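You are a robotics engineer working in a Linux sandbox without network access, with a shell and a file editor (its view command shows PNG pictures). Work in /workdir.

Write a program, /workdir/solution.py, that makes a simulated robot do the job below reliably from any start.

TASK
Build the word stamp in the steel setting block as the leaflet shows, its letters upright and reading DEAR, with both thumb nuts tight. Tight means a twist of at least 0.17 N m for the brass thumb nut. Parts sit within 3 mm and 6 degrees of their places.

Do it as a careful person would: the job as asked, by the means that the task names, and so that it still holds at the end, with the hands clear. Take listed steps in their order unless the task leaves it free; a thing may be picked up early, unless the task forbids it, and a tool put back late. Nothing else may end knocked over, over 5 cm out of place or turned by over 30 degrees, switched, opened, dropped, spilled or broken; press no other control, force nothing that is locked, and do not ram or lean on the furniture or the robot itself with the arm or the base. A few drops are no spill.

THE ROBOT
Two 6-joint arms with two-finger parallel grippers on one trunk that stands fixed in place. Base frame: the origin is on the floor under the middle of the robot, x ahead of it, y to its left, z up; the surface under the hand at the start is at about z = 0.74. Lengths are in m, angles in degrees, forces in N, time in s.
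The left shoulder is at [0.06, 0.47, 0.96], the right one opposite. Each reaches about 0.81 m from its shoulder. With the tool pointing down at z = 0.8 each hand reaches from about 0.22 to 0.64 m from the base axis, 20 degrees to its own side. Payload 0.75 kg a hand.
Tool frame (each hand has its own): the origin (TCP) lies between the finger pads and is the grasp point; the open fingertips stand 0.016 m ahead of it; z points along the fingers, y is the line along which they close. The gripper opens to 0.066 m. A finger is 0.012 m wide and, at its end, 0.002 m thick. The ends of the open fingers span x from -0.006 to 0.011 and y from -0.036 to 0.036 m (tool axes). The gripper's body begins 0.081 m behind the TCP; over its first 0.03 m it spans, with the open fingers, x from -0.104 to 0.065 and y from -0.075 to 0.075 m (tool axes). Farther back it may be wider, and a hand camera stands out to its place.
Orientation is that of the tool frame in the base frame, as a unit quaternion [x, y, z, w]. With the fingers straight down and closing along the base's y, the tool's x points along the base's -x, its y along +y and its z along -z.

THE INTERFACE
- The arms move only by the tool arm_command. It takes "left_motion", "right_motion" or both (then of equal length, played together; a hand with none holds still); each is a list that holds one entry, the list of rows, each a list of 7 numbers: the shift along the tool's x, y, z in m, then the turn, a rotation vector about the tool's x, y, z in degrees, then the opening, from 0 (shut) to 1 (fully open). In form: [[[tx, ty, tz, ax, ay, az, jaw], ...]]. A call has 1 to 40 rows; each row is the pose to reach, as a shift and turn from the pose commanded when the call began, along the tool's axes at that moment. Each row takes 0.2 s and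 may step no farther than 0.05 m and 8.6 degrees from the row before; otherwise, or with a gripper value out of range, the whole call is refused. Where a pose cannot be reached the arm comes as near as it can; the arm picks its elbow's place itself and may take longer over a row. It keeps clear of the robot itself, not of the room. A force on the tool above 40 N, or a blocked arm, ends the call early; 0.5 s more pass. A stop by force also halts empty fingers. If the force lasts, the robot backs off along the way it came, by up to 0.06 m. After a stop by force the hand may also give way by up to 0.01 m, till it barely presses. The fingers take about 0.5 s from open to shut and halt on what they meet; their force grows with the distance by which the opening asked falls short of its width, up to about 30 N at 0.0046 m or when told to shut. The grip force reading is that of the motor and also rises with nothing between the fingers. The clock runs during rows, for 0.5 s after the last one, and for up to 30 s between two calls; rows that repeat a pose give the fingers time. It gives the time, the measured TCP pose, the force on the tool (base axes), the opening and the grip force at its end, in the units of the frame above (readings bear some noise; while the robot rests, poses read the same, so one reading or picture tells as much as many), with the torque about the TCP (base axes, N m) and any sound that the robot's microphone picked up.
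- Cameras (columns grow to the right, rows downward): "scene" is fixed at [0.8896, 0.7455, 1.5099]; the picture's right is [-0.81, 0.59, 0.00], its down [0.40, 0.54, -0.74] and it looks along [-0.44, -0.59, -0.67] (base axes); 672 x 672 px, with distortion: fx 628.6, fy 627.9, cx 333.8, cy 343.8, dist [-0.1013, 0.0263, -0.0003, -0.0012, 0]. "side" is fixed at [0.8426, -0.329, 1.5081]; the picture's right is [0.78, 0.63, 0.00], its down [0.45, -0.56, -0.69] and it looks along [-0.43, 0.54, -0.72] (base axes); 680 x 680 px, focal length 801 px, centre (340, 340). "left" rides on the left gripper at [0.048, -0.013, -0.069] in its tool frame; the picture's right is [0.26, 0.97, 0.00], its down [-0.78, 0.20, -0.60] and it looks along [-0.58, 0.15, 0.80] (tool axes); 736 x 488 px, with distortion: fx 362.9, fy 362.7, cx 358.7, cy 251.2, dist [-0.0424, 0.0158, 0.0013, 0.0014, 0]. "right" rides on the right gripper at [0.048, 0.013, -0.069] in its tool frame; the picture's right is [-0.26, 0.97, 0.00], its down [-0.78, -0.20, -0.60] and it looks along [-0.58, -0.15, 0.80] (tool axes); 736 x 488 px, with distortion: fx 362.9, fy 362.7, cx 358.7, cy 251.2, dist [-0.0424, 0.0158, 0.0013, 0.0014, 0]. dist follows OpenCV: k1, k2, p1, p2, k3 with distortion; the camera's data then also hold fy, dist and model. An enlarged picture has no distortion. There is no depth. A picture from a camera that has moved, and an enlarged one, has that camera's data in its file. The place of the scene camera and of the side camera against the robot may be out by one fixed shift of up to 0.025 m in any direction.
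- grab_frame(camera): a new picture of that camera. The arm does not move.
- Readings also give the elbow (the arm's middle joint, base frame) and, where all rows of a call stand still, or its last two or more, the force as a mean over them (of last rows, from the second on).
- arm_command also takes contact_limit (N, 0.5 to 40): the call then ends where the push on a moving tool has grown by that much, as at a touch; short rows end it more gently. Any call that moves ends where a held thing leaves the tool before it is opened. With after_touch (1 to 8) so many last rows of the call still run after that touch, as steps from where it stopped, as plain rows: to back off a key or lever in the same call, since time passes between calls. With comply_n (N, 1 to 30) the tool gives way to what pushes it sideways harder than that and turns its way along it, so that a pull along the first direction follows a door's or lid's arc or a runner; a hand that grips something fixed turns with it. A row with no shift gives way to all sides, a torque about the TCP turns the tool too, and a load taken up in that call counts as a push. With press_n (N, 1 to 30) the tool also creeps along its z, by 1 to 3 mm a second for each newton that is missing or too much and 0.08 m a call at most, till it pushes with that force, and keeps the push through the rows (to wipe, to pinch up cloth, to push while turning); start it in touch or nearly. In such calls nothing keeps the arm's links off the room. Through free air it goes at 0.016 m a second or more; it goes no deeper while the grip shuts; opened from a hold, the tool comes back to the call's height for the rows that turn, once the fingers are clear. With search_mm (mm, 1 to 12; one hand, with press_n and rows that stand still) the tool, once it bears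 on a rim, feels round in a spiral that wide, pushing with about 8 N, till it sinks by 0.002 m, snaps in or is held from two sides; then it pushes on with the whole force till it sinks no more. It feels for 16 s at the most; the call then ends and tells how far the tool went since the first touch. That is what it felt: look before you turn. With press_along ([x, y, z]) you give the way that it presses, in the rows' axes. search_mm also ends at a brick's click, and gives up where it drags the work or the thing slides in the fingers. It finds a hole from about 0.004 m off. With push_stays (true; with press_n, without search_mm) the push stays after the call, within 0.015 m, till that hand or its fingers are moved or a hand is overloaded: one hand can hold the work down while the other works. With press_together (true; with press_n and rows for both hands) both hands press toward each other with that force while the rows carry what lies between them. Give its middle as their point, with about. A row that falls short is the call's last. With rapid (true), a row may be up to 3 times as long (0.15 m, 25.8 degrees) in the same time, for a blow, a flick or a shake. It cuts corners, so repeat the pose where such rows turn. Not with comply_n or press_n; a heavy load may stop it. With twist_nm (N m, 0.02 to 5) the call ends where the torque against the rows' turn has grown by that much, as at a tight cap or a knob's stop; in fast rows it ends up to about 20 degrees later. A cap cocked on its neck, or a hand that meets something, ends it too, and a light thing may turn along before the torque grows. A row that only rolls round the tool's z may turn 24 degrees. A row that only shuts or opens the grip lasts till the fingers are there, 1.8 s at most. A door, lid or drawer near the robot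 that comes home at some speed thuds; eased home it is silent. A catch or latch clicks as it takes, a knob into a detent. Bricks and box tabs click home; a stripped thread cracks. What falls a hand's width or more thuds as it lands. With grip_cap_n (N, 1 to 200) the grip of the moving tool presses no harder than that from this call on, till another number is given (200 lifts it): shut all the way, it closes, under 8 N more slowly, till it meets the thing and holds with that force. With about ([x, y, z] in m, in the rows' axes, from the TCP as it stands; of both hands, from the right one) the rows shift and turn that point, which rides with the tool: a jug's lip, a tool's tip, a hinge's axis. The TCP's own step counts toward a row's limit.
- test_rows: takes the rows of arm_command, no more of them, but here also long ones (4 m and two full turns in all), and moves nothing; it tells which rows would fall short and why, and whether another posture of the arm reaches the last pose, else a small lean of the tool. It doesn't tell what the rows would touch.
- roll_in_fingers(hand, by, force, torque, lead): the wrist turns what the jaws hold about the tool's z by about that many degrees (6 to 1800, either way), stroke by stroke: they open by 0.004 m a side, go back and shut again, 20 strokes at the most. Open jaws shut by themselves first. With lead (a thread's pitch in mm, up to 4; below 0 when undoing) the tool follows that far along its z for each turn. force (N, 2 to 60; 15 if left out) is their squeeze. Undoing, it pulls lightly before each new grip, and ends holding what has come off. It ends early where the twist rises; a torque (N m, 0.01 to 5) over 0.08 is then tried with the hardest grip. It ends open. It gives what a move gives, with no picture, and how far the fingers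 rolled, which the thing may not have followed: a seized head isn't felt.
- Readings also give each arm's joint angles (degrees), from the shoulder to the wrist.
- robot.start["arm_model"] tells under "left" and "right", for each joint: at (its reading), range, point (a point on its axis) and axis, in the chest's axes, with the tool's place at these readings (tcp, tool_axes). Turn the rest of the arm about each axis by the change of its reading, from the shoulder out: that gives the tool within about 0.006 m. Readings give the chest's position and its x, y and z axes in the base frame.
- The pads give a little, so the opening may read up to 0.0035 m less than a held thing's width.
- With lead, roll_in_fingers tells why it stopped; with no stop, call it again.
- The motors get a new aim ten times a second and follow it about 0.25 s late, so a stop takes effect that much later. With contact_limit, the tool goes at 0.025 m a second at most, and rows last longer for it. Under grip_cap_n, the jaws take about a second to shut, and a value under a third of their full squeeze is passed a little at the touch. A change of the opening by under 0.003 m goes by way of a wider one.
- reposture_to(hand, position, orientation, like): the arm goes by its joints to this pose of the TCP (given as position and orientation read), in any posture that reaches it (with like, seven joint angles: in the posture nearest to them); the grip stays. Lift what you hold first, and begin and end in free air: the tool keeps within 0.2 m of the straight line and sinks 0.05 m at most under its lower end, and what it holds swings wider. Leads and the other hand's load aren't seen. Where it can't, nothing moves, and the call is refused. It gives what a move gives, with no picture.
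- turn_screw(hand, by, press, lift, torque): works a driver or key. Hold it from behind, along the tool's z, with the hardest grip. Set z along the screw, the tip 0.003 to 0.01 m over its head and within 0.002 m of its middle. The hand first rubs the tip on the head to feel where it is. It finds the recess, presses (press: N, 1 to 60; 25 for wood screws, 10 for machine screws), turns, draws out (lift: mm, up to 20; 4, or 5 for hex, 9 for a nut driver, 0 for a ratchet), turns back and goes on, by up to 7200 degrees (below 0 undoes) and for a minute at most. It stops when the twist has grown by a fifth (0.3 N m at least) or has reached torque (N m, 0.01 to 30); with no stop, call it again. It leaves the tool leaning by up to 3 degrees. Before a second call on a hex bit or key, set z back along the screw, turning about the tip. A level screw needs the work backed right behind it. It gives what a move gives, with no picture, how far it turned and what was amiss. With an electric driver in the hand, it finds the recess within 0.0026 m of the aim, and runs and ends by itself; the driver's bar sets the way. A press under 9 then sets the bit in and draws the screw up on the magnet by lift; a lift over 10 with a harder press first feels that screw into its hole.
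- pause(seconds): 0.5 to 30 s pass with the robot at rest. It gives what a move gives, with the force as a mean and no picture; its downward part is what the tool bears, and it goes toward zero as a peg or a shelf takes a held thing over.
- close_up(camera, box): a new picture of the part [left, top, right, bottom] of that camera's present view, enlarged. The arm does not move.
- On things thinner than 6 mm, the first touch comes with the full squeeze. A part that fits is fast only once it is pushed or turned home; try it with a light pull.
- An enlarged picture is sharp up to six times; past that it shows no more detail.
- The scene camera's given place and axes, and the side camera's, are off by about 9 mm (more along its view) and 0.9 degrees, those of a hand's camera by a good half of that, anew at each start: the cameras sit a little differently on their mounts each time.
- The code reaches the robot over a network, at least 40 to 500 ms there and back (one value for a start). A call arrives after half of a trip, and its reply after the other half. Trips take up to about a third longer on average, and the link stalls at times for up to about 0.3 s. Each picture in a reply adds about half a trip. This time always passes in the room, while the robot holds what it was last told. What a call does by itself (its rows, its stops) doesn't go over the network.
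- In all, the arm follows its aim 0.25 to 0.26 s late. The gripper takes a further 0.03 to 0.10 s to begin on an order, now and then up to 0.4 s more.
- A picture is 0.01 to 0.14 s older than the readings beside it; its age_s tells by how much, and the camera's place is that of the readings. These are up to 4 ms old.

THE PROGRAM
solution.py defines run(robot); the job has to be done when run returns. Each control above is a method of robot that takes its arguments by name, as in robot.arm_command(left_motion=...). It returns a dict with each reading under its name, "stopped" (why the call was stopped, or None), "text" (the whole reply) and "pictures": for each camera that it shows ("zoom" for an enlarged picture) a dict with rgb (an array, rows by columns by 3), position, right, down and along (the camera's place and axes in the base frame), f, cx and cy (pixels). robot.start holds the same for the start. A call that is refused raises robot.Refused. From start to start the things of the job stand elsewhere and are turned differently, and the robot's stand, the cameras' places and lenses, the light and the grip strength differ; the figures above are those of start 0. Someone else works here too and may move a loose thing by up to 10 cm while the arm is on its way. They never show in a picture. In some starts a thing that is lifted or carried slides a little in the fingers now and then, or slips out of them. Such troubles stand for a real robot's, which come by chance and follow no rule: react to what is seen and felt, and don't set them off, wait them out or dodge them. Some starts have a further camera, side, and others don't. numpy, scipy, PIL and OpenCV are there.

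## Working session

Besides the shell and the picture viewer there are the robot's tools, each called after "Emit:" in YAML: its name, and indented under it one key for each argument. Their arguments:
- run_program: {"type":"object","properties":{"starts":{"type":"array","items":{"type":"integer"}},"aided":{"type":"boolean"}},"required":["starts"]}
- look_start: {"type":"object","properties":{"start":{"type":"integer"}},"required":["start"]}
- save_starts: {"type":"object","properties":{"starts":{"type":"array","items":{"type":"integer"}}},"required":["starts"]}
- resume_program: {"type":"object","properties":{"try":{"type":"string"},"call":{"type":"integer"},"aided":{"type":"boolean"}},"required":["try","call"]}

Start 0 reads:
clock: 0.0
left_position: [0.4078, 0.3309, 1.0447]
left_orientation: [0.0, 1.0, 0.004, -0.006]
left_ft_force: [-0.1, 0.7, 0.2]
left_wrist_torque: [-0.03, -0.01, 0.01]
left_gripper_width: 0.066
left_gripper_force: 0.0
left_joint angles: [21.9, 3.5, 0.0, 88.6, -0.1, 88.7, 21.7]
left_elbow: [0.1337, 0.4419, 1.2546]
right_position: [0.2863, -0.0286, 1.0217]
right_orientation: [-0.003, 1.0, -0.007, -0.005]
right_ft_force: [0.1, 0.3, -0.8]
right_wrist_torque: [0.01, 0.04, -0.04]
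right_gripper_width: 0.0662
right_gripper_force: 0.0
right_joint angles: [62.8, 29.8, 0.0, 54.3, 0.2, 96.9, 62.5]
right_elbow: [0.1508, -0.2918, 1.1899]
chest position: [-0.0001, -0.0, 0.96]
chest axes: [[1.0, 0.0004, 0.0], [-0.0004, 1.0, 0.0], [0.0, 0.0, 1.0]]
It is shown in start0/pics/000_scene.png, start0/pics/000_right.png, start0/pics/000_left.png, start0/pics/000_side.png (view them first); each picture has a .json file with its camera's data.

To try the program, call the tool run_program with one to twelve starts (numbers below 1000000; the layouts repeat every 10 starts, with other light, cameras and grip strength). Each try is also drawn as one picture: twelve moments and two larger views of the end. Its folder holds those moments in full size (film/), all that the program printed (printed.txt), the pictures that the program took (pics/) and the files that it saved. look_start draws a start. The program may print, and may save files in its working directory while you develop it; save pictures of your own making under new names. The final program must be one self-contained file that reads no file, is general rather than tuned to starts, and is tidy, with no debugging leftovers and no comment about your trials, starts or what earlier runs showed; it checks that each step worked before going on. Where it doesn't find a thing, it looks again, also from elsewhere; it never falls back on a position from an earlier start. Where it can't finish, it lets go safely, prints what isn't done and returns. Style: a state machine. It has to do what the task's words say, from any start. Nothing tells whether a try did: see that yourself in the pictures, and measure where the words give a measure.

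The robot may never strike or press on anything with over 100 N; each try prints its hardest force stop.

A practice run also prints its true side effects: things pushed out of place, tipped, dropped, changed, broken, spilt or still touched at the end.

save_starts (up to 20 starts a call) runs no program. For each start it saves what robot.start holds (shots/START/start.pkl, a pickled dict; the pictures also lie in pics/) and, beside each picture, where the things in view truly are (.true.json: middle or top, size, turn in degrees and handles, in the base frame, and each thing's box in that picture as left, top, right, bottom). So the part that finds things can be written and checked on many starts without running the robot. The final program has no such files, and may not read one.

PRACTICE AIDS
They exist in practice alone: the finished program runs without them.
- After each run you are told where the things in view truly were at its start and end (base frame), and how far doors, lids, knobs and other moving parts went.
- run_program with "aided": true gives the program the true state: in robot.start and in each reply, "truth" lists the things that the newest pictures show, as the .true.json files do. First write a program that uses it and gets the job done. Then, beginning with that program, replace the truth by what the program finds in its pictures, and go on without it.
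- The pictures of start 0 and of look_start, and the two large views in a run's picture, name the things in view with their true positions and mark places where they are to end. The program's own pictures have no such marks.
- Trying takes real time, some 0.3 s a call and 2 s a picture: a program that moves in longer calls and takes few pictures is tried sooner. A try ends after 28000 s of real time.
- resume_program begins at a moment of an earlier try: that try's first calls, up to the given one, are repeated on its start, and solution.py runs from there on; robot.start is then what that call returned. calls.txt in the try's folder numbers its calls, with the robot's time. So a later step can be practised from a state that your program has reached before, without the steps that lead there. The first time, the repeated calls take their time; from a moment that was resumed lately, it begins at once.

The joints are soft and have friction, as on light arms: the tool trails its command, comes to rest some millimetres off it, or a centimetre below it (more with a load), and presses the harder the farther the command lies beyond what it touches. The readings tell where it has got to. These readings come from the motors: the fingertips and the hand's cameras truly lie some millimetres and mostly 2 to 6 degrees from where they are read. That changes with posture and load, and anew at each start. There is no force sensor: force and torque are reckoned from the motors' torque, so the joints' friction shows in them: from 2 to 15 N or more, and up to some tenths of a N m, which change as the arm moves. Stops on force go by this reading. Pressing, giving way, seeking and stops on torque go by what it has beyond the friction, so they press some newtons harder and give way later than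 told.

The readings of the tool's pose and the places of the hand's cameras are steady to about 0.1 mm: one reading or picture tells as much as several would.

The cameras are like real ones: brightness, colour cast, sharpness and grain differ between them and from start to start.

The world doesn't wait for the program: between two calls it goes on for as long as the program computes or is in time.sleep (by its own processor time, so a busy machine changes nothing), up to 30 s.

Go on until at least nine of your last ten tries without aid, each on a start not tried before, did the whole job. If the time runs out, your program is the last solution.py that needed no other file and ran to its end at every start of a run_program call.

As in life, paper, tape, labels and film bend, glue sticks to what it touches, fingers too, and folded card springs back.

```bash
cd /workdir; ls -laR . | head -60; nproc; free -g; python3 -c "import cv2, scipy, numpy; print(cv2.__version__, scipy.__version__, numpy.__version__)"
```

```text
.:
total 16
drwxr-xr-x  4 agent agent 4096 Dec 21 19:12 .
drwxr-xr-x 22 root  root  4096 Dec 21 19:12 ..
drwxr-xr-x  2 agent agent 4096 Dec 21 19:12 pics
drwxr-xr-x  3 agent agent 4096 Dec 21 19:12 start0

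./pics:
total 8
drwxr-xr-x 2 agent agent 4096 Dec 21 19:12 .
drwxr-xr-x 4 agent agent 4096 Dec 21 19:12 ..

./start0:
total 12
drwxr-xr-x 3 agent agent 4096 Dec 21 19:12 .
drwxr-xr-x 4 agent agent 4096 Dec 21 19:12 ..
drwxr-xr-x 2 agent agent 4096 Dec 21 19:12 pics

./start0/pics:
total 2312
drwxr-xr-x 2 agent agent   4096 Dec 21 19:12 .
drwxr-xr-x 3 agent agent   4096 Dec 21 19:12 ..
-rw-r--r-- 1 agent agent    273 Jan  1  1970 000_left.json
-rw-r--r-- 1 agent agent 455714 Jan  1  1970 000_left.png
-rw-r--r-- 1 agent agent    277 Jan  1  1970 000_right.json
-rw-r--r-- 1 agent agent 465354 Jan  1  1970 000_right.png
-rw-r--r-- 1 agent agent    278 Jan  1  1970 000_scene.json
-rw-r--r-- 1 agent agent 693136 Jan  1  1970 000_scene.png
-rw-r--r-- 1 agent agent    196 Jan  1  1970 000_side.json
-rw-r--r-- 1 agent agent 720605 Jan  1  1970 000_side.png
2
               total        used        free      shared  buff/cache   available
Mem:               3           0           3           0           0           3
Swap:              0           0           0
4.12.0 1.16.1 2.3.5
```

View /workdir/start0/pics/000_scene.png

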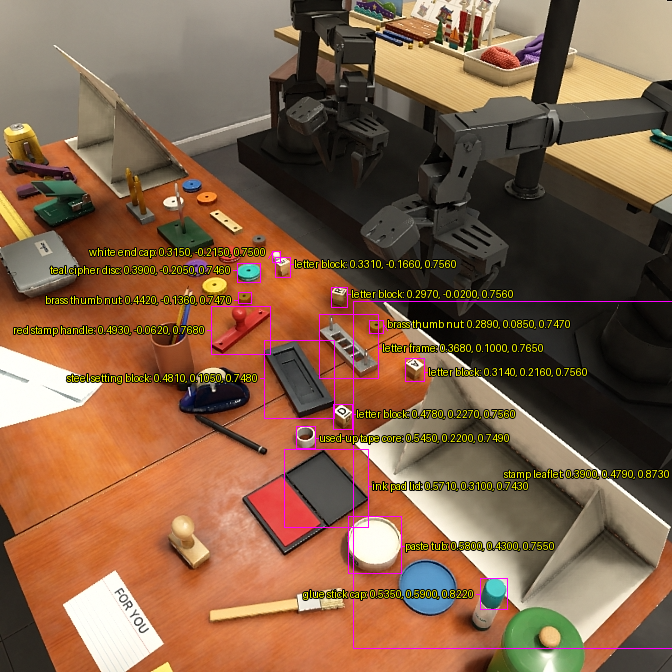

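View /workdir/start0/pics/000_right.png

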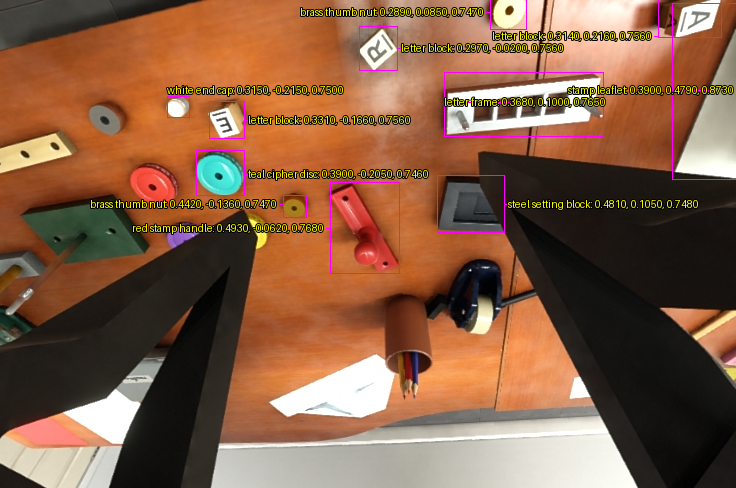

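View /workdir/start0/pics/000_left.png

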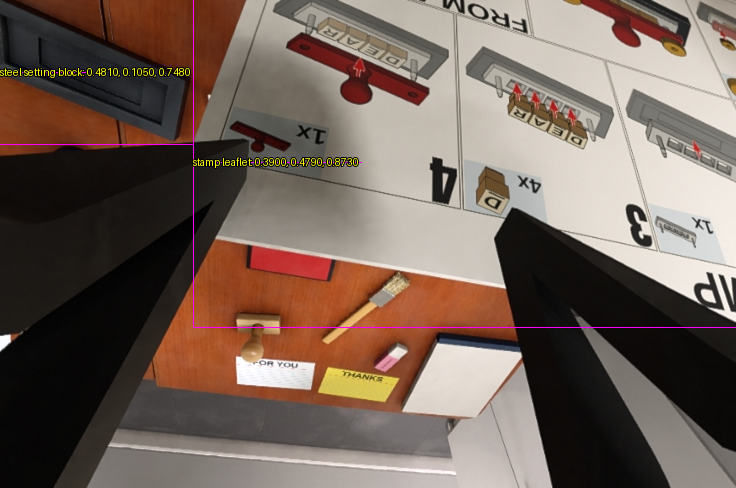

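View /workdir/start0/pics/000_side.png

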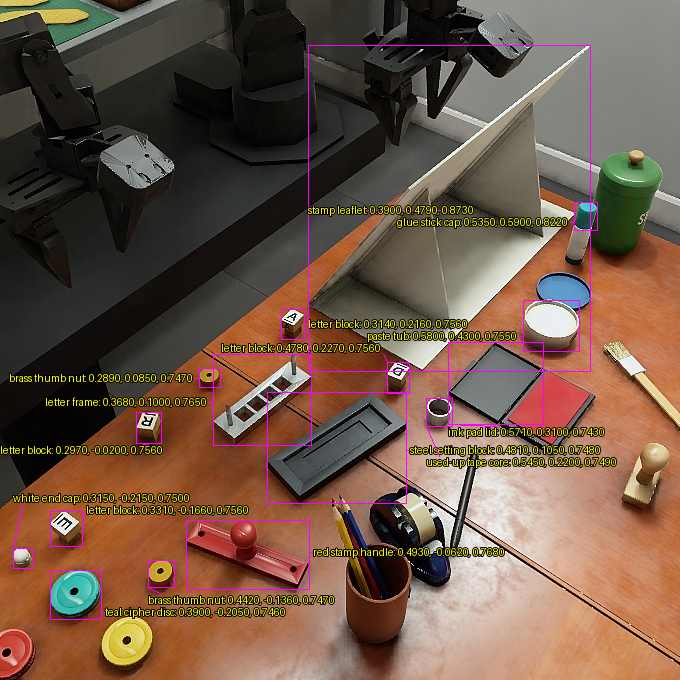

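Emit:
save_starts:
  starts: [0,1,2,3,4,5,6,7,8,9,10,11,12,13,14,15,16,17,18,19]

```text
shots/0: start.pkl, pics/000_scene.true.json, pics/000_right.true.json, pics/000_left.true.json, pics/000_side.true.json
shots/1: start.pkl, pics/000_scene.true.json, pics/000_right.true.json, pics/000_left.true.json, pics/000_side.true.json
shots/2: start.pkl, pics/000_scene.true.json, pics/000_right.true.json, pics/000_left.true.json, pics/000_side.true.json
shots/3: start.pkl, pics/000_scene.true.json, pics/000_right.true.json, pics/000_left.true.json, pics/000_side.true.json
shots/4: start.pkl, pics/000_scene.true.json, pics/000_right.true.json, pics/000_left.true.json, pics/000_side.true.json
shots/5: start.pkl, pics/000_scene.true.json, pics/000_right.true.json, pics/000_left.true.json, pics/000_side.true.json
shots/6: start.pkl, pics/000_scene.true.json, pics/000_right.true.json, pics/000_left.true.json, pics/000_side.true.json
shots/7: start.pkl, pics/000_scene.true.json, pics/000_right.true.json, pics/000_left.true.json, pics/000_side.true.json
shots/8: start.pkl, pics/000_scene.true.json, pics/000_right.true.json, pics/000_left.true.json, pics/000_side.true.json
shots/9: start.pkl, pics/000_scene.true.json, pics/000_right.true.json, pics/000_left.true.json, pics/000_side.true.json
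shots/10: start.pkl, pics/000_scene.true.json, pics/000_right.true.json, pics/000_left.true.json, pics/000_side.true.json
shots/11: start.pkl, pics/000_scene.true.json, pics/000_right.true.json, pics/000_left.true.json, pics/000_side.true.json
shots/12: start.pkl, pics/000_scene.true.json, pics/000_right.true.json, pics/000_left.true.json, pics/000_side.true.json
shots/13: start.pkl, pics/000_scene.true.json, pics/000_right.true.json, pics/000_left.true.json, pics/000_side.true.json
shots/14: start.pkl, pics/000_scene.true.json, pics/000_right.true.json, pics/000_left.true.json, pics/000_side.true.json
shots/15: start.pkl, pics/000_scene.true.json, pics/000_right.true.json, pics/000_left.true.json, pics/000_side.true.json
shots/16: start.pkl, pics/000_scene.true.json, pics/000_right.true.json, pics/000_left.true.json, pics/000_side.true.json
shots/17: start.pkl, pics/000_scene.true.json, pics/000_right.true.json, pics/000_left.true.json, pics/000_side.true.json
shots/18: start.pkl, pics/000_scene.true.json, pics/000_right.true.json, pics/000_left.true.json, pics/000_side.true.json
shots/19: start.pkl, pics/000_scene.true.json, pics/000_right.true.json, pics/000_left.true.json, pics/000_side.true.json
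```

```bash
cd /workdir; cat start0/pics/*.json; ls -R shots | head -40
```

```text
{"position": [0.3621, 0.3177, 1.115], "right": [-0.2548, 0.967, 0.0096], "down": [0.7836, 0.2007, 0.588], "along": [0.5666, 0.1572, -0.8088], "f": 362.9, "cx": 358.7, "cy": 251.2, "fy": 362.7, "dist": [-0.0424, 0.0158, 0.0013, 0.0014, 0], "model": "radial", "age_s": 0.043}{"position": [0.2389, -0.0152, 1.0915], "right": [0.251, 0.9678, -0.0172], "down": [0.783, -0.1926, 0.5915], "along": [0.5692, -0.1619, -0.8061], "f": 362.9, "cx": 358.7, "cy": 251.2, "fy": 362.7, "dist": [-0.0424, 0.0158, 0.0013, 0.0014, 0], "model": "radial", "age_s": 0.027}{"position": [0.8896, 0.7455, 1.5099], "right": [-0.8052, 0.5931, 0.0], "down": [0.4001, 0.5431, -0.7382], "along": [-0.4378, -0.5944, -0.6746], "f": 628.6, "cx": 333.8, "cy": 343.8, "fy": 627.9, "dist": [-0.1013, 0.0263, -0.0003, -0.0012, 0], "model": "radial", "age_s": 0.097}{"position": [0.8426, -0.329, 1.5081], "right": [0.7802, 0.6255, 0.0], "down": [0.4507, -0.5622, -0.6933], "along": [-0.4337, 0.541, -0.7206], "f": 801.0, "cx": 340.0, "cy": 340.0, "age_s": 0.051}shots:
0
1
10
11
12
13
14
15
16
17
18
19
2
3
4
5
6
7
8
9

shots/0:
pics
start.pkl

shots/0/pics:
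000_left.json
000_left.png
000_left.true.json
000_right.json
000_right.png
000_right.true.json
000_scene.json
000_scene.png
000_scene.true.json
000_side.json
000_side.png
000_side.true.json
```

```bash
cd /workdir; cat shots/0/pics/000_side.true.json; echo; cat shots/0/pics/000_scene.true.json; echo; python3 -c "
import pickle
d=pickle.load(open('shots/0/start.pkl','rb'))
for k,v in d.items():
    if k=='pictures':
        for c,p in v.items(): print(c,{a:(b if a!='rgb' else b.shape) for a,b in p.items()})
    else: print(k,':',v)
"
```

```text
{"time_s": 0.0, "things": [{"name": "steel setting block", "centre": [0.481, 0.105, 0.748], "size": [0.16, 0.062, 0.016], "yaw": -102.0, "tilt": 0, "foot_top_z": [0.74, 0.756], "box": [267, 392, 406, 503]}, {"name": "letter frame", "centre": [0.368, 0.1, 0.765], "size": [0.13, 0.038, 0.05], "yaw": 87.0, "tilt": 0, "foot_top_z": [0.74, 0.79], "box": [213, 354, 311, 445]}, {"name": "letter block", "centre": [0.478, 0.227, 0.756], "size": [0.02, 0.024, 0.031], "yaw": -171.0, "tilt": 0, "foot_top_z": [0.74, 0.771], "box": [387, 362, 409, 393]}, {"name": "letter block", "centre": [0.331, -0.166, 0.756], "size": [0.02, 0.024, 0.031], "yaw": -86.0, "tilt": 0, "foot_top_z": [0.74, 0.771], "box": [50, 511, 82, 546]}, {"name": "letter block", "centre": [0.314, 0.216, 0.756], "size": [0.02, 0.024, 0.031], "yaw": 6.0, "tilt": 0, "foot_top_z": [0.74, 0.771], "box": [281, 309, 304, 339]}, {"name": "letter block", "centre": [0.297, -0.02, 0.756], "size": [0.02, 0.024, 0.031], "yaw": -150.0, "tilt": 0, "foot_top_z": [0.74, 0.771], "box": [136, 412, 161, 443]}, {"name": "red stamp handle", "centre": [0.493, -0.062, 0.768], "size": [0.13, 0.028, 0.057], "yaw": 17.0, "tilt": 0, "foot_top_z": [0.74, 0.797], "box": [186, 520, 309, 589]}, {"name": "brass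 thumb nut", "centre": [0.442, -0.136, 0.747], "size": [0.025, 0.025, 0.014], "yaw": -88.0, "tilt": 0, "foot_top_z": [0.74, 0.754], "box": [148, 560, 174, 587]}, {"name": "brass thumb nut", "centre": [0.289, 0.085, 0.747], "size": [0.025, 0.025, 0.014], "yaw": -176.0, "tilt": 0, "foot_top_z": [0.74, 0.754], "box": [199, 368, 220, 387]}, {"name": "stamp leaflet", "centre": [0.39, 0.479, 0.873], "size": [0.42, 0.193, 0.265], "yaw": -90.0, "tilt": 0, "foot_top_z": [0.74, 1.005], "box": [308, 45, 590, 371]}, {"name": "white end cap", "centre": [0.315, -0.215, 0.75], "size": [0.016, 0.016, 0.02], "yaw": 90.0, "tilt": 0, "foot_top_z": [0.74, 0.76], "box": [13, 548, 32, 568]}, {"name": "ink pad lid", "centre": [0.571, 0.31, 0.743], "handles": [[0.532, 0.31, 0.746]], "moves": "turns", "axis": [0.0, -1.0, 0.0], "pivot": [0.609, 0.31, 0.748], "now": 178.0, "shut_open": [0.0, 178.0], "box": [448, 342, 543, 424]}, {"name": "teal cipher disc", "centre": [0.39, -0.205, 0.746], "size": [0.048, 0.048, 0.012], "yaw": 12.0, "tilt": 0, "foot_top_z": [0.74, 0.752], "box": [50, 570, 101, 619]}, {"name": "used-up tape core", "centre": [0.545, 0.22, 0.749], "size": [0.029, 0.028, 0.019], "yaw": 90.0, "tilt": 0, "foot_top_z": [0.74, 0.759], "box": [426, 398, 452, 426]}, {"name": "paste tub", "centre": [0.58, 0.43, 0.755], "size": [0.07, 0.068, 0.03], "yaw": 90.0, "tilt": 0, "foot_top_z": [0.74, 0.77], "box": [523, 300, 579, 351]}, {"name": "glue stick cap", "centre": [0.535, 0.59, 0.822], "size": [0.025, 0.025, 0.031], "yaw": 100.0, "tilt": 0, "foot_top_z": [0.806, 0.837], "box": [574, 202, 597, 230]}]}
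{"time_s": 0.0, "things": [{"name": "steel setting block", "centre": [0.481, 0.105, 0.748], "size": [0.16, 0.062, 0.016], "yaw": -102.0, "tilt": 0, "foot_top_z": [0.74, 0.756], "box": [264, 340, 334, 418]}, {"name": "letter frame", "centre": [0.368, 0.1, 0.765], "size": [0.13, 0.038, 0.05], "yaw": 87.0, "tilt": 0, "foot_top_z": [0.74, 0.79], "box": [319, 314, 378, 378]}, {"name": "letter block", "centre": [0.478, 0.227, 0.756], "size": [0.02, 0.024, 0.031], "yaw": -171.0, "tilt": 0, "foot_top_z": [0.74, 0.771], "box": [333, 404, 352, 429]}, {"name": "letter block", "centre": [0.331, -0.166, 0.756], "size": [0.02, 0.024, 0.031], "yaw": -86.0, "tilt": 0, "foot_top_z": [0.74, 0.771], "box": [275, 257, 290, 277]}, {"name": "letter block", "centre": [0.314, 0.216, 0.756], "size": [0.02, 0.024, 0.031], "yaw": 6.0, "tilt": 0, "foot_top_z": [0.74, 0.771], "box": [405, 358, 424, 381]}, {"name": "letter block", "centre": [0.297, -0.02, 0.756], "size": [0.02, 0.024, 0.031], "yaw": -150.0, "tilt": 0, "foot_top_z": [0.74, 0.771], "box": [331, 287, 347, 307]}, {"name": "red stamp handle", "centre": [0.493, -0.062, 0.768], "size": [0.13, 0.028, 0.057], "yaw": 17.0, "tilt": 0, "foot_top_z": [0.74, 0.797], "box": [211, 306, 270, 354]}, {"name": "brass thumb nut", "centre": [0.442, -0.136, 0.747], "size": [0.025, 0.025, 0.014], "yaw": -88.0, "tilt": 0, "foot_top_z": [0.74, 0.754], "box": [238, 292, 251, 303]}, {"name": "brass thumb nut", "centre": [0.289, 0.085, 0.747], "size": [0.025, 0.025, 0.014], "yaw": -176.0, "tilt": 0, "foot_top_z": [0.74, 0.754], "box": [369, 320, 383, 333]}, {"name": "stamp leaflet", "centre": [0.39, 0.479, 0.873], "size": [0.42, 0.193, 0.265], "yaw": -90.0, "tilt": 0, "foot_top_z": [0.74, 1.005], "box": [353, 301, 673, 648]}, {"name": "white end cap", "centre":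 [0.315, -0.215, 0.75], "size": [0.016, 0.016, 0.02], "yaw": 90.0, "tilt": 0, "foot_top_z": [0.74, 0.76], "box": [272, 251, 280, 262]}, {"name": "ink pad lid", "centre": [0.571, 0.31, 0.743], "handles": [[0.532, 0.31, 0.746]], "moves": "turns", "axis": [0.0, -1.0, 0.0], "pivot": [0.609, 0.31, 0.748], "now": 178.0, "shut_open": [0.0, 178.0], "box": [284, 449, 368, 527]}, {"name": "teal cipher disc", "centre": [0.39, -0.205, 0.746], "size": [0.048, 0.048, 0.012], "yaw": 12.0, "tilt": 0, "foot_top_z": [0.74, 0.752], "box": [237, 263, 260, 282]}, {"name": "used-up tape core", "centre": [0.545, 0.22, 0.749], "size": [0.029, 0.028, 0.019], "yaw": 90.0, "tilt": 0, "foot_top_z": [0.74, 0.759], "box": [296, 426, 315, 448]}, {"name": "paste tub", "centre": [0.58, 0.43, 0.755], "size": [0.07, 0.068, 0.03], "yaw": 90.0, "tilt": 0, "foot_top_z": [0.74, 0.77], "box": [348, 516, 401, 573]}, {"name": "glue stick cap", "centre": [0.535, 0.59, 0.822], "size": [0.025, 0.025, 0.031], "yaw": 100.0, "tilt": 0, "foot_top_z": [0.806, 0.837], "box": [480, 578, 507, 609]}]}
stopped : None
text : clock: 0.0
left_position: [0.4078, 0.3309, 1.0447]
left_orientation: [0.0, 1.0, 0.004, -0.006]
left_ft_force: [-0.1, 0.7, 0.2]
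left_wrist_torque: [-0.03, -0.01, 0.01]
left_gripper_width: 0.066
left_gripper_force: 0.0
left_joint angles: [21.9, 3.5, 0.0, 88.6, -0.1, 88.7, 21.7]
left_elbow: [0.1337, 0.4419, 1.2546]
right_position: [0.2863, -0.0286, 1.0217]
right_orientation: [-0.003, 1.0, -0.007, -0.005]
right_ft_force: [0.1, 0.3, -0.8]
right_wrist_torque: [0.01, 0.04, -0.04]
right_gripper_width: 0.0662
right_gripper_force: 0.0
right_joint angles: [62.8, 29.8, 0.0, 54.3, 0.2, 96.9, 62.5]
right_elbow: [0.1508, -0.2918, 1.1899]
chest position: [-0.0001, -0.0, 0.96]
chest axes: [[1.0, 0.0004, 0.0], [-0.0004, 1.0, 0.0], [0.0, 0.0, 1.0]]
clock : 0.0
left_position : [0.4078, 0.3309, 1.0447]
left_orientation : [0.0, 1.0, 0.004, -0.006]
left_ft_force : [-0.1, 0.7, 0.2]
left_wrist_torque : [-0.03, -0.01, 0.01]
left_gripper_width : 0.066
left_gripper_force : 0.0
left_joint angles : [21.9, 3.5, 0.0, 88.6, -0.1, 88.7, 21.7]
left_elbow : [0.1337, 0.4419, 1.2546]
right_position : [0.2863, -0.0286, 1.0217]
right_orientation : [-0.003, 1.0, -0.007, -0.005]
right_ft_force : [0.1, 0.3, -0.8]
right_wrist_torque : [0.01, 0.04, -0.04]
right_gripper_width : 0.0662
right_gripper_force : 0.0
right_joint angles : [62.8, 29.8, 0.0, 54.3, 0.2, 96.9, 62.5]
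right_elbow : [0.1508, -0.2918, 1.1899]
chest position : [-0.0001, -0.0, 0.96]
chest axes : [[1.0, 0.0004, 0.0], [-0.0004, 1.0, 0.0], [0.0, 0.0, 1.0]]
scene {'position': array([0.8896, 0.7455, 1.5099]), 'right': array([-0.8052,  0.5931,  0.    ]), 'down': array([ 0.4001,  0.5431, -0.7382]), 'along': array([-0.4378, -0.5944, -0.6746]), 'f': 628.6, 'cx': 333.8, 'cy': 343.8, 'fy': 627.9, 'dist': array([-0.1013,  0.0263, -0.0003, -0.0012,  0.    ]), 'model': 'radial', 'age_s': 0.097, 'rgb': (672, 672, 3)}
right {'position': array([ 0.2389, -0.0152,  1.0915]), 'right': array([ 0.251 ,  0.9678, -0.0172]), 'down': array([ 0.783 , -0.1926,  0.5915]), 'along': array([ 0.5692, -0.1619, -0.8061]), 'f': 362.9, 'cx': 358.7, 'cy': 251.2, 'fy': 362.7, 'dist': array([-0.0424,  0.0158,  0.0013,  0.0014,  0.    ]), 'model': 'radial', 'age_s': 0.027, 'rgb': (488, 736, 3)}
left {'position': array([0.3621, 0.3177, 1.115 ]), 'right': array([-0.2548,  0.967 ,  0.0096]), 'down': array([0.7836, 0.2007, 0.588 ]), 'along': array([ 0.5666,  0.1572, -0.8088]), 'f': 362.9, 'cx': 358.7, 'cy': 251.2, 'fy': 362.7, 'dist': array([-0.0424,  0.0158,  0.0013,  0.0014,  0.    ]), 'model': 'radial', 'age_s': 0.043, 'rgb': (488, 736, 3)}
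side {'position': array([ 0.8426, -0.329 ,  1.5081]), 'right': array([0.7802, 0.6255, 0.    ]), 'down': array([ 0.4507, -0.5622, -0.6933]), 'along': array([-0.4337,  0.541 , -0.7206]), 'f': 801.0, 'cx': 340.0, 'cy': 340.0, 'age_s': 0.051, 'rgb': (680, 680, 3)}
arm_model : {'left': {'at': [21.86, 3.52, 0.0, 88.64, -0.06, 88.71, 21.75], 'range': [[-175.0, 175.0], [-104.0, 70.0], [0.0, 0.0], [2.0, 178.0], [-175.0, 175.0], [-105.0, 126.0], [-175.0, 175.0]], 'point': [[0.06, 0.47, -0.0481], [0.06, 0.47, 0.0], [0.06, 0.47, 0.0], [0.1323, 0.441, 0.2958], [0.3178, 0.3666, 0.2882], [0.4105, 0.3294, 0.2844], [0.4091, 0.3301, 0.1797]], 'axis': [[0.0, 0.0, -1.0], [0.3724, 0.9281, 0.0], [0.0, 0.0, 0.0], [0.3724, 0.9281, 0.0], [-0.9274, 0.3721, 0.0378], [0.3724, 0.9281, 0.0011], [0.0137, -0.0067, 0.9999]], 'slides': [False, False, False, False, False, False, False], 'tcp': [0.4078, 0.3307, 0.0847], 'tool_axes': [[-0.9999, 0.0012, 0.0129], [0.0013, 1.0, 0.0067], [-0.0129, 0.0067, -0.9999]]}, 'right': {'at': [62.79, 29.82, 0.0, 54.29, 0.19, 96.93, 62.48], 'range': [[-175.0, 175.0], [-104.0, 70.0], [0.0, 0.0], [2.0, 178.0], [-175.0, 175.0], [-105.0, 126.0], [-175.0, 175.0]], 'point': [[0.06, -0.47, -0.048], [0.06, -0.47, 0.0], [0.06, -0.47, 0.0], [0.1518, -0.2914, 0.2307], [0.2428, -0.1144, 0.2512], [0.2883, -0.026, 0.2614], [0.2871, -0.0275, 0.1567]], 'axis': [[0.0, 0.0, 1.0], [-0.8894, 0.4572, 0.0], [0.0, 0.0, 0.0], [-0.8894, 0.4572, 0.0], [0.4548, 0.8847, 0.1025], [-0.8895, 0.4569, 0.0034], [-0.0113, -0.0147, -0.9998]], 'slides': [False, False, False, False, False, False, False], 'tcp': [0.2861, -0.0289, 0.0617], 'tool_axes': [[-0.9999, -0.005, 0.0106], [-0.0051, 0.9999, -0.0146], [-0.0105, -0.0147, -0.9998]]}}
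```

```bash
cd /workdir; mkdir -p tools view; cat > tools/mont.py <<'E'
import sys, cv2, numpy as np
def mont(files, cols, out, scale=1.0):
    ims=[cv2.imread(f) if isinstance(f,str) else f for f in files]
    ims=[cv2.resize(i,None,fx=scale,fy=scale,interpolation=cv2.INTER_AREA if scale<1 else cv2.INTER_CUBIC) for i in ims]
    h=max(i.shape[0] for i in ims); w=max(i.shape[1] for i in ims)
    rows=(len(ims)+cols-1)//cols
    M=np.zeros((rows*h,cols*w,3),np.uint8)
    for k,i in enumerate(ims):
        M[(k//cols)*h:(k//cols)*h+i.shape[0],(k%cols)*w:(k%cols)*w+i.shape[1]]=i
    cv2.imwrite(out,M)
if __name__=='__main__':
    mont(sys.argv[4:],int(sys.argv[2]),sys.argv[1],float(sys.argv[3]))
E
python3 tools/mont.py view/a.png 3 1 shots/{1,2,3,4,5,6}/pics/000_scene.png
python3 tools/mont.py view/b.png 3 1 shots/{7,8,9,10,11,12}/pics/000_scene.png
python3 - <<'E'
import json,glob,pickle
for s in range(20):
    T={}
    seen=[]
    for c in ['scene','side','left','right']:
        try: d=json.load(open(f'shots/{s}/pics/000_{c}.true.json'))
        except: print('no',c); continue
        for t in d['things']:
            k=(t['name'],tuple(t['centre']))
            if k not in T: T[k]=t
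    d=pickle.load(open(f'shots/{s}/start.pkl','rb'))
    print('START',s,'L',d['left_position'],'R',d['right_position'],'scene',d['pictures']['scene']['position'],'side',d['pictures']['side']['position'], d['chest position'])
    if s<11:
      for k,t in T.items():
        if any(w in k[0] for w in ['setting','letter','handle','nut','leaflet']):
            print('   ',t['name'],t['centre'],t.get('size'),t.get('yaw'))
E
```

```text
START 0 L [0.4078, 0.3309, 1.0447] R [0.2863, -0.0286, 1.0217] scene [0.8896 0.7455 1.5099] side [ 0.8426 -0.329   1.5081] [-0.0001, -0.0, 0.96]
    steel setting block [0.481, 0.105, 0.748] [0.16, 0.062, 0.016] -102.0
    letter frame [0.368, 0.1, 0.765] [0.13, 0.038, 0.05] 87.0
    letter block [0.478, 0.227, 0.756] [0.02, 0.024, 0.031] -171.0
    letter block [0.331, -0.166, 0.756] [0.02, 0.024, 0.031] -86.0
    letter block [0.314, 0.216, 0.756] [0.02, 0.024, 0.031] 6.0
    letter block [0.297, -0.02, 0.756] [0.02, 0.024, 0.031] -150.0
    red stamp handle [0.493, -0.062, 0.768] [0.13, 0.028, 0.057] 17.0
    brass thumb nut [0.442, -0.136, 0.747] [0.025, 0.025, 0.014] -88.0
    brass thumb nut [0.289, 0.085, 0.747] [0.025, 0.025, 0.014] -176.0
    stamp leaflet [0.39, 0.479, 0.873] [0.42, 0.193, 0.265] -90.0
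START 1 L [0.3966, 0.3639, 1.0293] R [0.2871, -0.006, 0.951] scene [ 1.0967 -0.4173  1.7307] side [0.7885 0.8833 1.4774] [-0.0001, -0.0001, 0.96]
    steel setting block [0.456, 0.107, 0.748] [0.16, 0.062, 0.016] -94.0
    letter frame [0.28, -0.066, 0.765] [0.13, 0.038, 0.05] -71.0
    letter block [0.45, -0.036, 0.756] [0.02, 0.024, 0.031] 113.0
    letter block [0.439, 0.238, 0.756] [0.02, 0.024, 0.031] -27.0
    letter block [0.49, 0.248, 0.756] [0.02, 0.024, 0.031] -174.0
    letter block [0.44, 0.286, 0.756] [0.02, 0.024, 0.031] -19.0
    red stamp handle [0.308, 0.11, 0.768] [0.13, 0.028, 0.057] -100.0
    brass thumb nut [0.319, 0.267, 0.747] [0.025, 0.025, 0.014] -33.0
    brass thumb nut [0.372, 0.214, 0.747] [0.025, 0.025, 0.014] -50.0
    stamp leaflet [0.378, 0.535, 0.873] [0.42, 0.193, 0.265] -88.0
    steel knurled nut [0.312, -0.24, 0.747] [0.03, 0.03, 0.014] 90.0
START 2 L [0.353, 0.2229, 1.0426] R [0.2822, -0.0611, 1.0798] scene [ 0.9643 -0.2699  1.4122] side [0.8046 0.8716 1.4222] [-0.0001, -0.0, 0.96]
    steel setting block [0.479, 0.066, 0.748] [0.16, 0.062, 0.016] -94.0
    letter frame [0.399, 0.099, 0.765] [0.13, 0.038, 0.05] -82.0
    letter block [0.457, -0.047, 0.756] [0.02, 0.024, 0.031] -80.0
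    letter block [0.48, 0.241, 0.756] [0.02, 0.024, 0.031] 49.0
    letter block [0.394, 0.221, 0.756] [0.02, 0.024, 0.031] 143.0
    letter block [0.457, 0.192, 0.756] [0.02, 0.024, 0.031] 176.0
    red stamp handle [0.315, 0.123, 0.768] [0.13, 0.028, 0.057] -101.0
    brass thumb nut [0.394, -0.058, 0.747] [0.025, 0.025, 0.014] -11.0
    brass thumb nut [0.388, -0.124, 0.747] [0.025, 0.025, 0.014] -10.0
    stamp leaflet [0.367, 0.493, 0.873] [0.42, 0.193, 0.265] -88.0
    steel knurled nut [0.312, -0.29, 0.747] [0.03, 0.03, 0.014] 90.0
START 3 L [0.3665, 0.1989, 1.031] R [0.3417, -0.087, 1.0151] scene [0.9434 0.7266 1.5044] side [ 1.0156 -0.8403  2.0046] [-0.0, 0.0002, 0.96]
    steel setting block [0.485, 0.052, 0.748] [0.16, 0.062, 0.016] -107.0
    letter frame [0.391, 0.09, 0.765] [0.13, 0.038, 0.05] -86.0
    letter block [0.406, -0.097, 0.756] [0.02, 0.024, 0.031] 71.0
    letter block [0.438, 0.228, 0.756] [0.02, 0.024, 0.031] -71.0
    letter block [0.301, 0.188, 0.756] [0.02, 0.024, 0.031] -160.0
    letter block [0.491, 0.183, 0.756] [0.02, 0.024, 0.031] 106.0
    red stamp handle [0.309, 0.091, 0.768] [0.13, 0.028, 0.057] 79.0
    brass thumb nut [0.356, -0.07, 0.747] [0.025, 0.025, 0.014] 106.0
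    brass thumb nut [0.351, -0.132, 0.747] [0.025, 0.025, 0.014] 167.0
    steel knurled nut [0.312, -0.29, 0.747] [0.03, 0.03, 0.014] 90.0
START 4 L [0.3266, 0.1339, 1.0423] R [0.2666, -0.1099, 1.0716] scene [0.9915 0.8973 1.8634] side [ 0.8265 -0.2714  1.5966] [-0.0, -0.0, 0.9602]
    steel setting block [0.497, 0.081, 0.748] [0.16, 0.062, 0.016] -88.0
    letter frame [0.393, 0.024, 0.765] [0.13, 0.038, 0.05] -94.0
    letter block [0.516, -0.073, 0.756] [0.02, 0.024, 0.031] 40.0
    letter block [0.369, 0.183, 0.756] [0.02, 0.024, 0.031] 25.0
    letter block [0.292, 0.137, 0.756] [0.02, 0.024, 0.031] -59.0
    letter block [0.374, 0.137, 0.756] [0.02, 0.024, 0.031] 114.0
    red stamp handle [0.312, 0.034, 0.768] [0.13, 0.028, 0.057] 63.0
    brass thumb nut [0.327, -0.171, 0.747] [0.025, 0.025, 0.014] 82.0
    brass thumb nut [0.459, -0.1, 0.747] [0.025, 0.025, 0.014] 84.0
    steel knurled nut [0.312, -0.29, 0.747] [0.03, 0.03, 0.014] 90.0
START 5 L [0.3578, 0.2152, 1.0209] R [0.28, -0.0639, 0.9508] scene [1.0184 0.7449 1.4441] side [ 1.1258 -0.4428  1.6519] [0.0, -0.0002, 0.9598]
    steel setting block [0.463, 0.152, 0.748] [0.16, 0.062, 0.016] -91.0
    letter frame [0.363, 0.139, 0.765] [0.13, 0.038, 0.05] -86.0
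    letter block [0.407, -0.082, 0.756] [0.02, 0.024, 0.031] 69.0
    letter block [0.296, 0.094, 0.756] [0.02, 0.024, 0.031] 25.0
    letter block [0.427, 0.283, 0.756] [0.02, 0.024, 0.031] 115.0
    letter block [0.39, 0.241, 0.756] [0.02, 0.024, 0.031] 1.0
    red stamp handle [0.302, -0.036, 0.768] [0.13, 0.028, 0.057] -97.0
    brass thumb nut [0.461, 0.028, 0.747] [0.025, 0.025, 0.014] -142.0
    brass thumb nut [0.367, -0.006, 0.747] [0.025, 0.025, 0.014] -155.0
    steel knurled nut [0.312, -0.24, 0.747] [0.03, 0.03, 0.014] 90.0
START 6 L [0.3227, 0.1432, 1.0322] R [0.3396, -0.0957, 1.0096] scene [ 0.8144 -0.0988  1.5171] side [-0.1968 -0.4497  1.1148] [0.0, -0.0, 0.9599]
    steel setting block [0.474, 0.081, 0.748] [0.16, 0.062, 0.016] -65.0
    letter frame [0.366, 0.163, 0.765] [0.13, 0.038, 0.05] -89.0
    letter block [0.318, -0.09, 0.756] [0.02, 0.024, 0.031] 80.0
    letter block [0.312, 0.153, 0.756] [0.02, 0.024, 0.031] -144.0
    letter block [0.311, 0.249, 0.756] [0.02, 0.024, 0.031] -99.0
    letter block [0.501, 0.249, 0.756] [0.02, 0.024, 0.031] -115.0
    red stamp handle [0.292, 0.038, 0.768] [0.13, 0.028, 0.057] -107.0
    brass thumb nut [0.368, -0.029, 0.747] [0.025, 0.025, 0.014] 172.0
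    brass thumb nut [0.318, -0.163, 0.747] [0.025, 0.025, 0.014] -78.0
    steel knurled nut [0.312, -0.29, 0.747] [0.03, 0.03, 0.014] 90.0
START 7 L [0.357, 0.2175, 1.0431] R [0.3399, -0.0912, 0.9771] scene [ 0.9199 -0.3582  1.357 ] side [1.0581 1.1125 1.5409] [0.0, 0.0002, 0.9601]
    steel setting block [0.484, 0.0, 0.748] [0.16, 0.062, 0.016] 73.0
    letter frame [0.376, -0.013, 0.765] [0.13, 0.038, 0.05] -85.0
    letter block [0.367, -0.132, 0.756] [0.02, 0.024, 0.031] 178.0
    letter block [0.457, 0.168, 0.756] [0.02, 0.024, 0.031] -2.0
    letter block [0.357, 0.22, 0.756] [0.02, 0.024, 0.031] 70.0
    letter block [0.32, 0.022, 0.756] [0.02, 0.024, 0.031] -90.0
    red stamp handle [0.298, 0.152, 0.768] [0.13, 0.028, 0.057] 98.0
    brass thumb nut [0.374, 0.097, 0.747] [0.025, 0.025, 0.014] -16.0
    brass thumb nut [0.293, -0.093, 0.747] [0.025, 0.025, 0.014] 112.0
    steel knurled nut [0.312, -0.29, 0.747] [0.03, 0.03, 0.014] 90.0
START 8 L [0.3662, 0.3699, 1.0075] R [0.2865, 0.029, 0.9494] scene [0.8089 0.7165 1.6149] side [1.1054 1.0469 2.2194] [-0.0002, -0.0001, 0.96]
    steel setting block [0.426, 0.14, 0.748] [0.16, 0.062, 0.016] -123.0
    letter frame [0.292, -0.003, 0.765] [0.13, 0.038, 0.05] -77.0
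    letter block [0.395, 0.329, 0.756] [0.02, 0.024, 0.031] 22.0
    letter block [0.503, 0.303, 0.756] [0.02, 0.024, 0.031] -89.0
    letter block [0.32, 0.335, 0.756] [0.02, 0.024, 0.031] -1.0
    letter block [0.418, 0.258, 0.756] [0.02, 0.024, 0.031] 48.0
    red stamp handle [0.299, 0.215, 0.768] [0.13, 0.028, 0.057] -84.0
    brass thumb nut [0.412, 0.015, 0.747] [0.025, 0.025, 0.014] -77.0
    brass thumb nut [0.517, -0.003, 0.747] [0.025, 0.025, 0.014] 36.0
    stamp leaflet [0.367, 0.595, 0.873] [0.42, 0.193, 0.265] -91.0
    steel knurled nut [0.312, -0.19, 0.747] [0.03, 0.03, 0.014] 90.0
START 9 L [0.3425, 0.2379, 1.0145] R [0.3495, -0.0477, 1.0343] scene [ 0.9349 -0.166   1.478 ] side [1.0225 0.7517 1.4798] [0.0001, 0.0002, 0.9601]
    steel setting block [0.455, 0.17, 0.748] [0.16, 0.062, 0.016] -90.0
    letter frame [0.369, 0.102, 0.765] [0.13, 0.038, 0.05] -89.0
    letter block [0.516, 0.213, 0.756] [0.02, 0.024, 0.031] -138.0
    letter block [0.376, 0.332, 0.756] [0.02, 0.024, 0.031] 151.0
    letter block [0.418, 0.019, 0.756] [0.02, 0.024, 0.031] -170.0
    letter block [0.492, 0.293, 0.756] [0.02, 0.024, 0.031] 28.0
    red stamp handle [0.307, 0.214, 0.768] [0.13, 0.028, 0.057] -98.0
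    brass thumb nut [0.383, -0.03, 0.747] [0.025, 0.025, 0.014] 19.0
    brass thumb nut [0.489, 0.012, 0.747] [0.025, 0.025, 0.014] -103.0
    steel knurled nut [0.312, -0.19, 0.747] [0.03, 0.03, 0.014] 90.0
START 10 L [0.4239, 0.3695, 1.0708] R [0.348, -0.0495, 0.9847] scene [1.1051 0.956  1.6998] side [ 0.9555 -0.6075  1.6982] [-0.0001, -0.0001, 0.9601]
    steel setting block [0.481, 0.105, 0.748] [0.16, 0.062, 0.016] -102.0
    letter frame [0.368, 0.1, 0.765] [0.13, 0.038, 0.05] 87.0
    letter block [0.478, 0.227, 0.756] [0.02, 0.024, 0.031] -171.0
    letter block [0.331, -0.166, 0.756] [0.02, 0.024, 0.031] -86.0
    letter block [0.314, 0.216, 0.756] [0.02, 0.024, 0.031] 6.0
    letter block [0.297, -0.02, 0.756] [0.02, 0.024, 0.031] -150.0
    red stamp handle [0.493, -0.062, 0.768] [0.13, 0.028, 0.057] 17.0
    brass thumb nut [0.442, -0.136, 0.747] [0.025, 0.025, 0.014] -88.0
    brass thumb nut [0.289, 0.085, 0.747] [0.025, 0.025, 0.014] -176.0
    stamp leaflet [0.39, 0.479, 0.873] [0.42, 0.193, 0.265] -90.0
START 11 L [0.4024, 0.3364, 1.0148] R [0.2878, -0.0176, 1.0603] scene [0.8629 0.7346 1.5676] side [1.1819 1.1262 2.122 ] [0.0001, 0.0001, 0.96]
START 12 L [0.3162, 0.1572, 1.0354] R [0.3408, -0.0904, 1.0283] scene [ 0.9543 -0.2571  1.4384] side [0.8048 0.8615 1.4377] [-0.0001, -0.0, 0.9599]
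START 13 L [0.3239, 0.1399, 1.0317] R [0.3342, -0.1129, 0.9982] scene [ 0.9454 -0.2567  1.4752] side [ 1.3245 -0.6909  1.9548] [0.0, -0.0001, 0.9601]
START 14 L [0.2693, 0.1045, 1.0749] R [0.2743, -0.0887, 1.0624] scene [ 1.2144 -0.6715  2.1089] side [0.8262 0.771  1.5687] [0.0002, -0.0, 0.96]
START 15 L [0.3584, 0.2141, 1.0144] R [0.3486, -0.0461, 0.9771] scene [0.9703 1.099  1.6995] side [ 1.0555 -0.4519  1.6985] [0.0, -0.0, 0.96]
START 16 L [0.3036, 0.1809, 1.0744] R [0.3427, -0.0826, 0.9911] scene [-0.3971 -0.5729  1.5085] side [-0.0554  0.907   1.3375] [0.0001, 0.0001, 0.96]
START 17 L [0.3583, 0.2154, 1.0289] R [0.3199, -0.1489, 1.0563] scene [0.8849 0.6553 1.5801] side [ 0.7386 -0.2778  1.5724] [0.0001, 0.0001, 0.96]
START 18 L [0.2796, 0.3531, 1.0642] R [0.2889, 0.007, 1.0484] scene [1.0303 1.0161 1.7508] side [ 0.7597 -0.2258  1.5082] [0.0, -0.0001, 0.9599]
START 19 L [0.3433, 0.3374, 1.015] R [0.3504, -0.0411, 1.0255] scene [0.8999 0.9639 1.3658] side [ 0.9349 -0.2261  1.4102] [-0.0, -0.0001, 0.9601]
```

View /workdir/view/a.png

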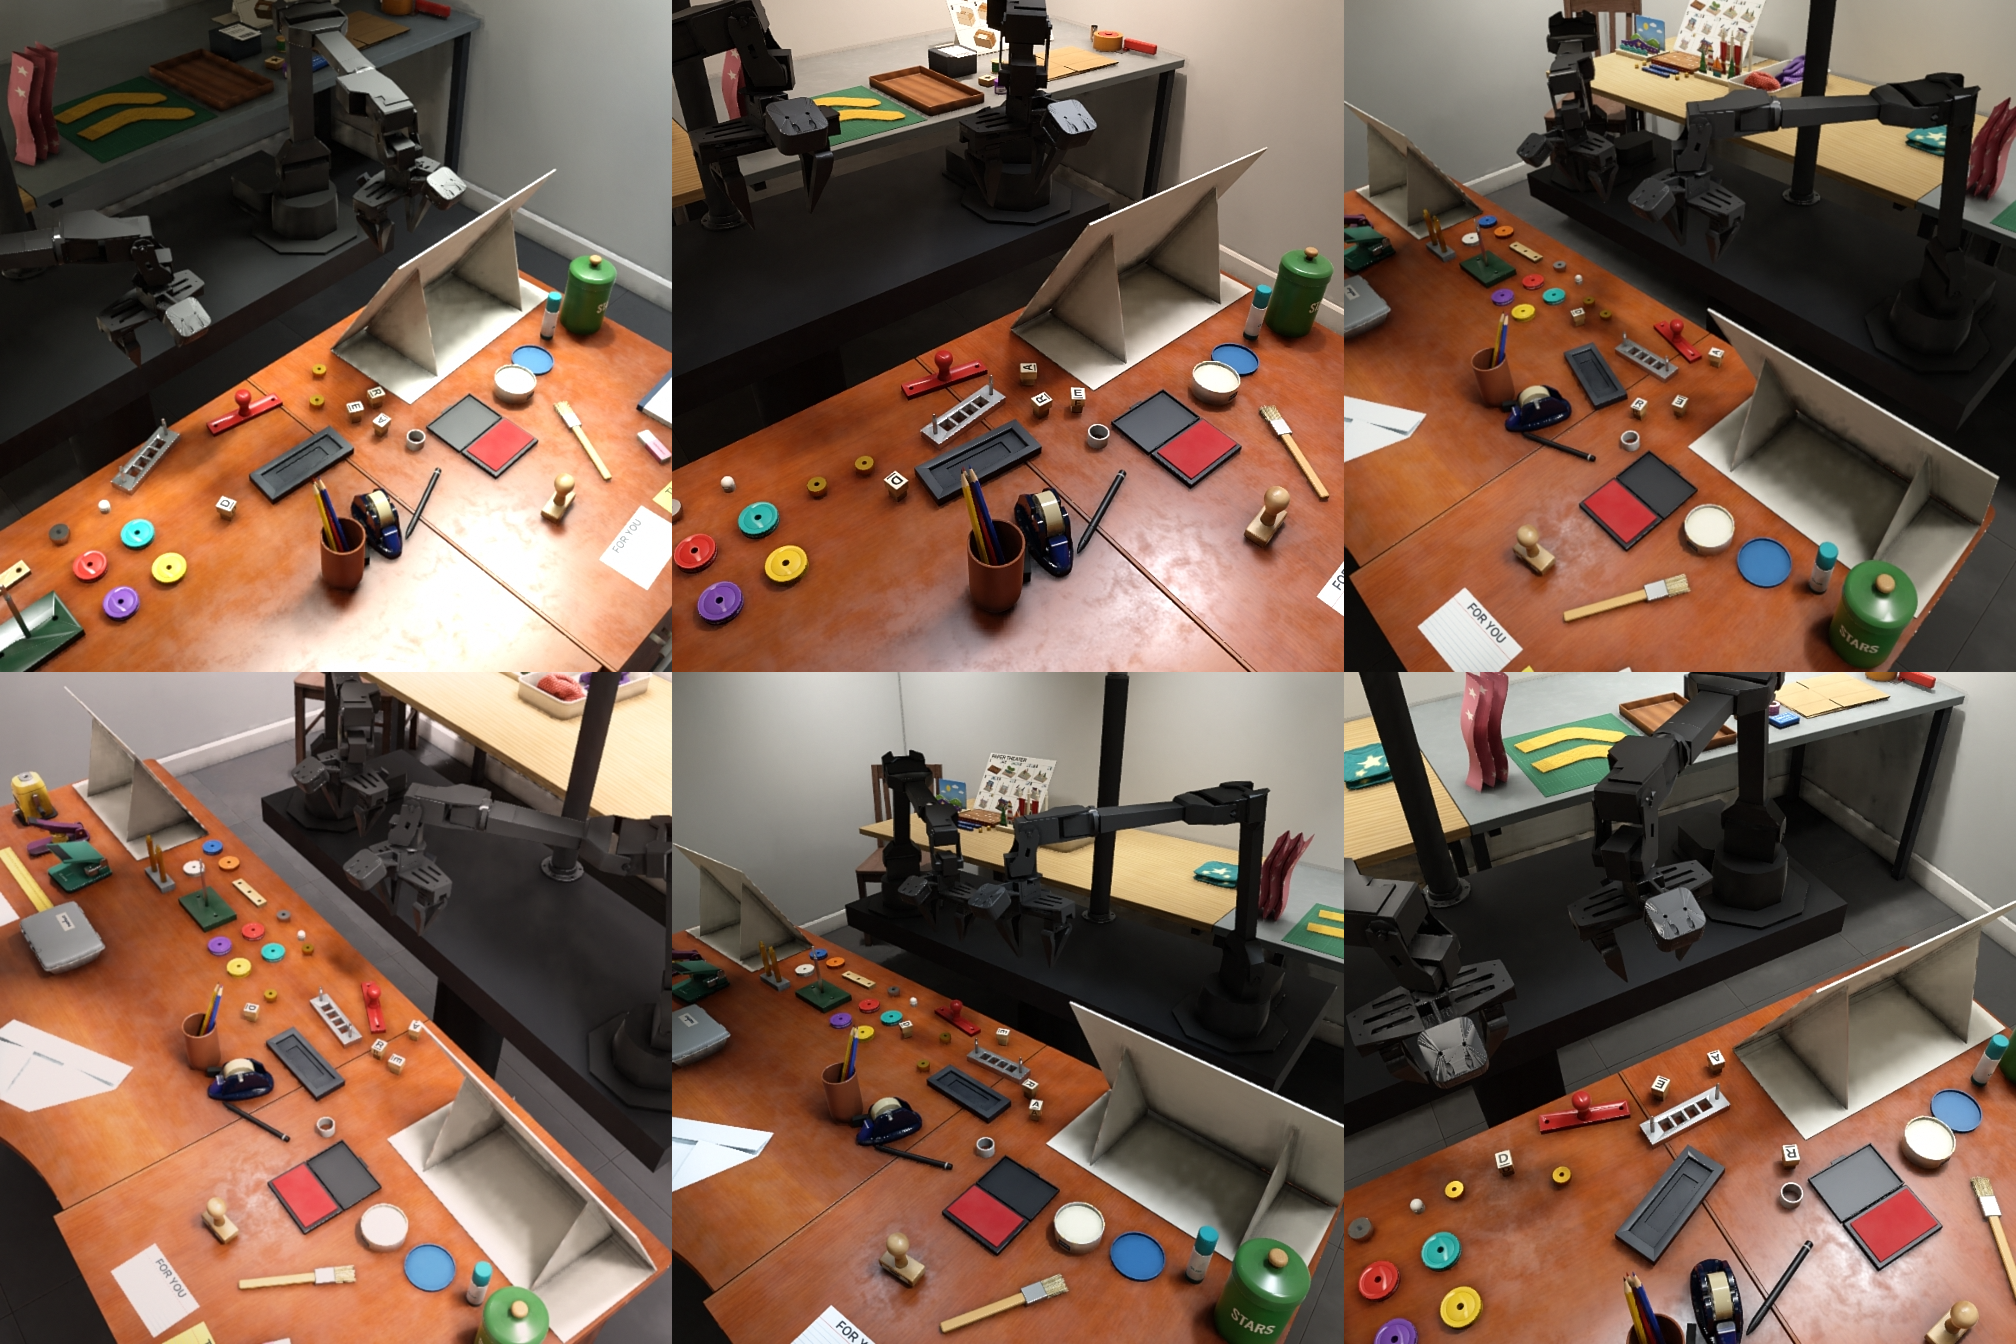

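```bash
cd /workdir; python3 tools/mont.py view/a.png 2 1.3 shots/16/pics/000_scene.png shots/16/pics/000_side.png shots/6/pics/000_side.png shots/18/pics/000_left.png;  python3 tools/mont.py view/b.png 3 0.9 shots/{1,2,3,4,5,6,7,8,9}/pics/000_right.png
```

```text
(no output)
```

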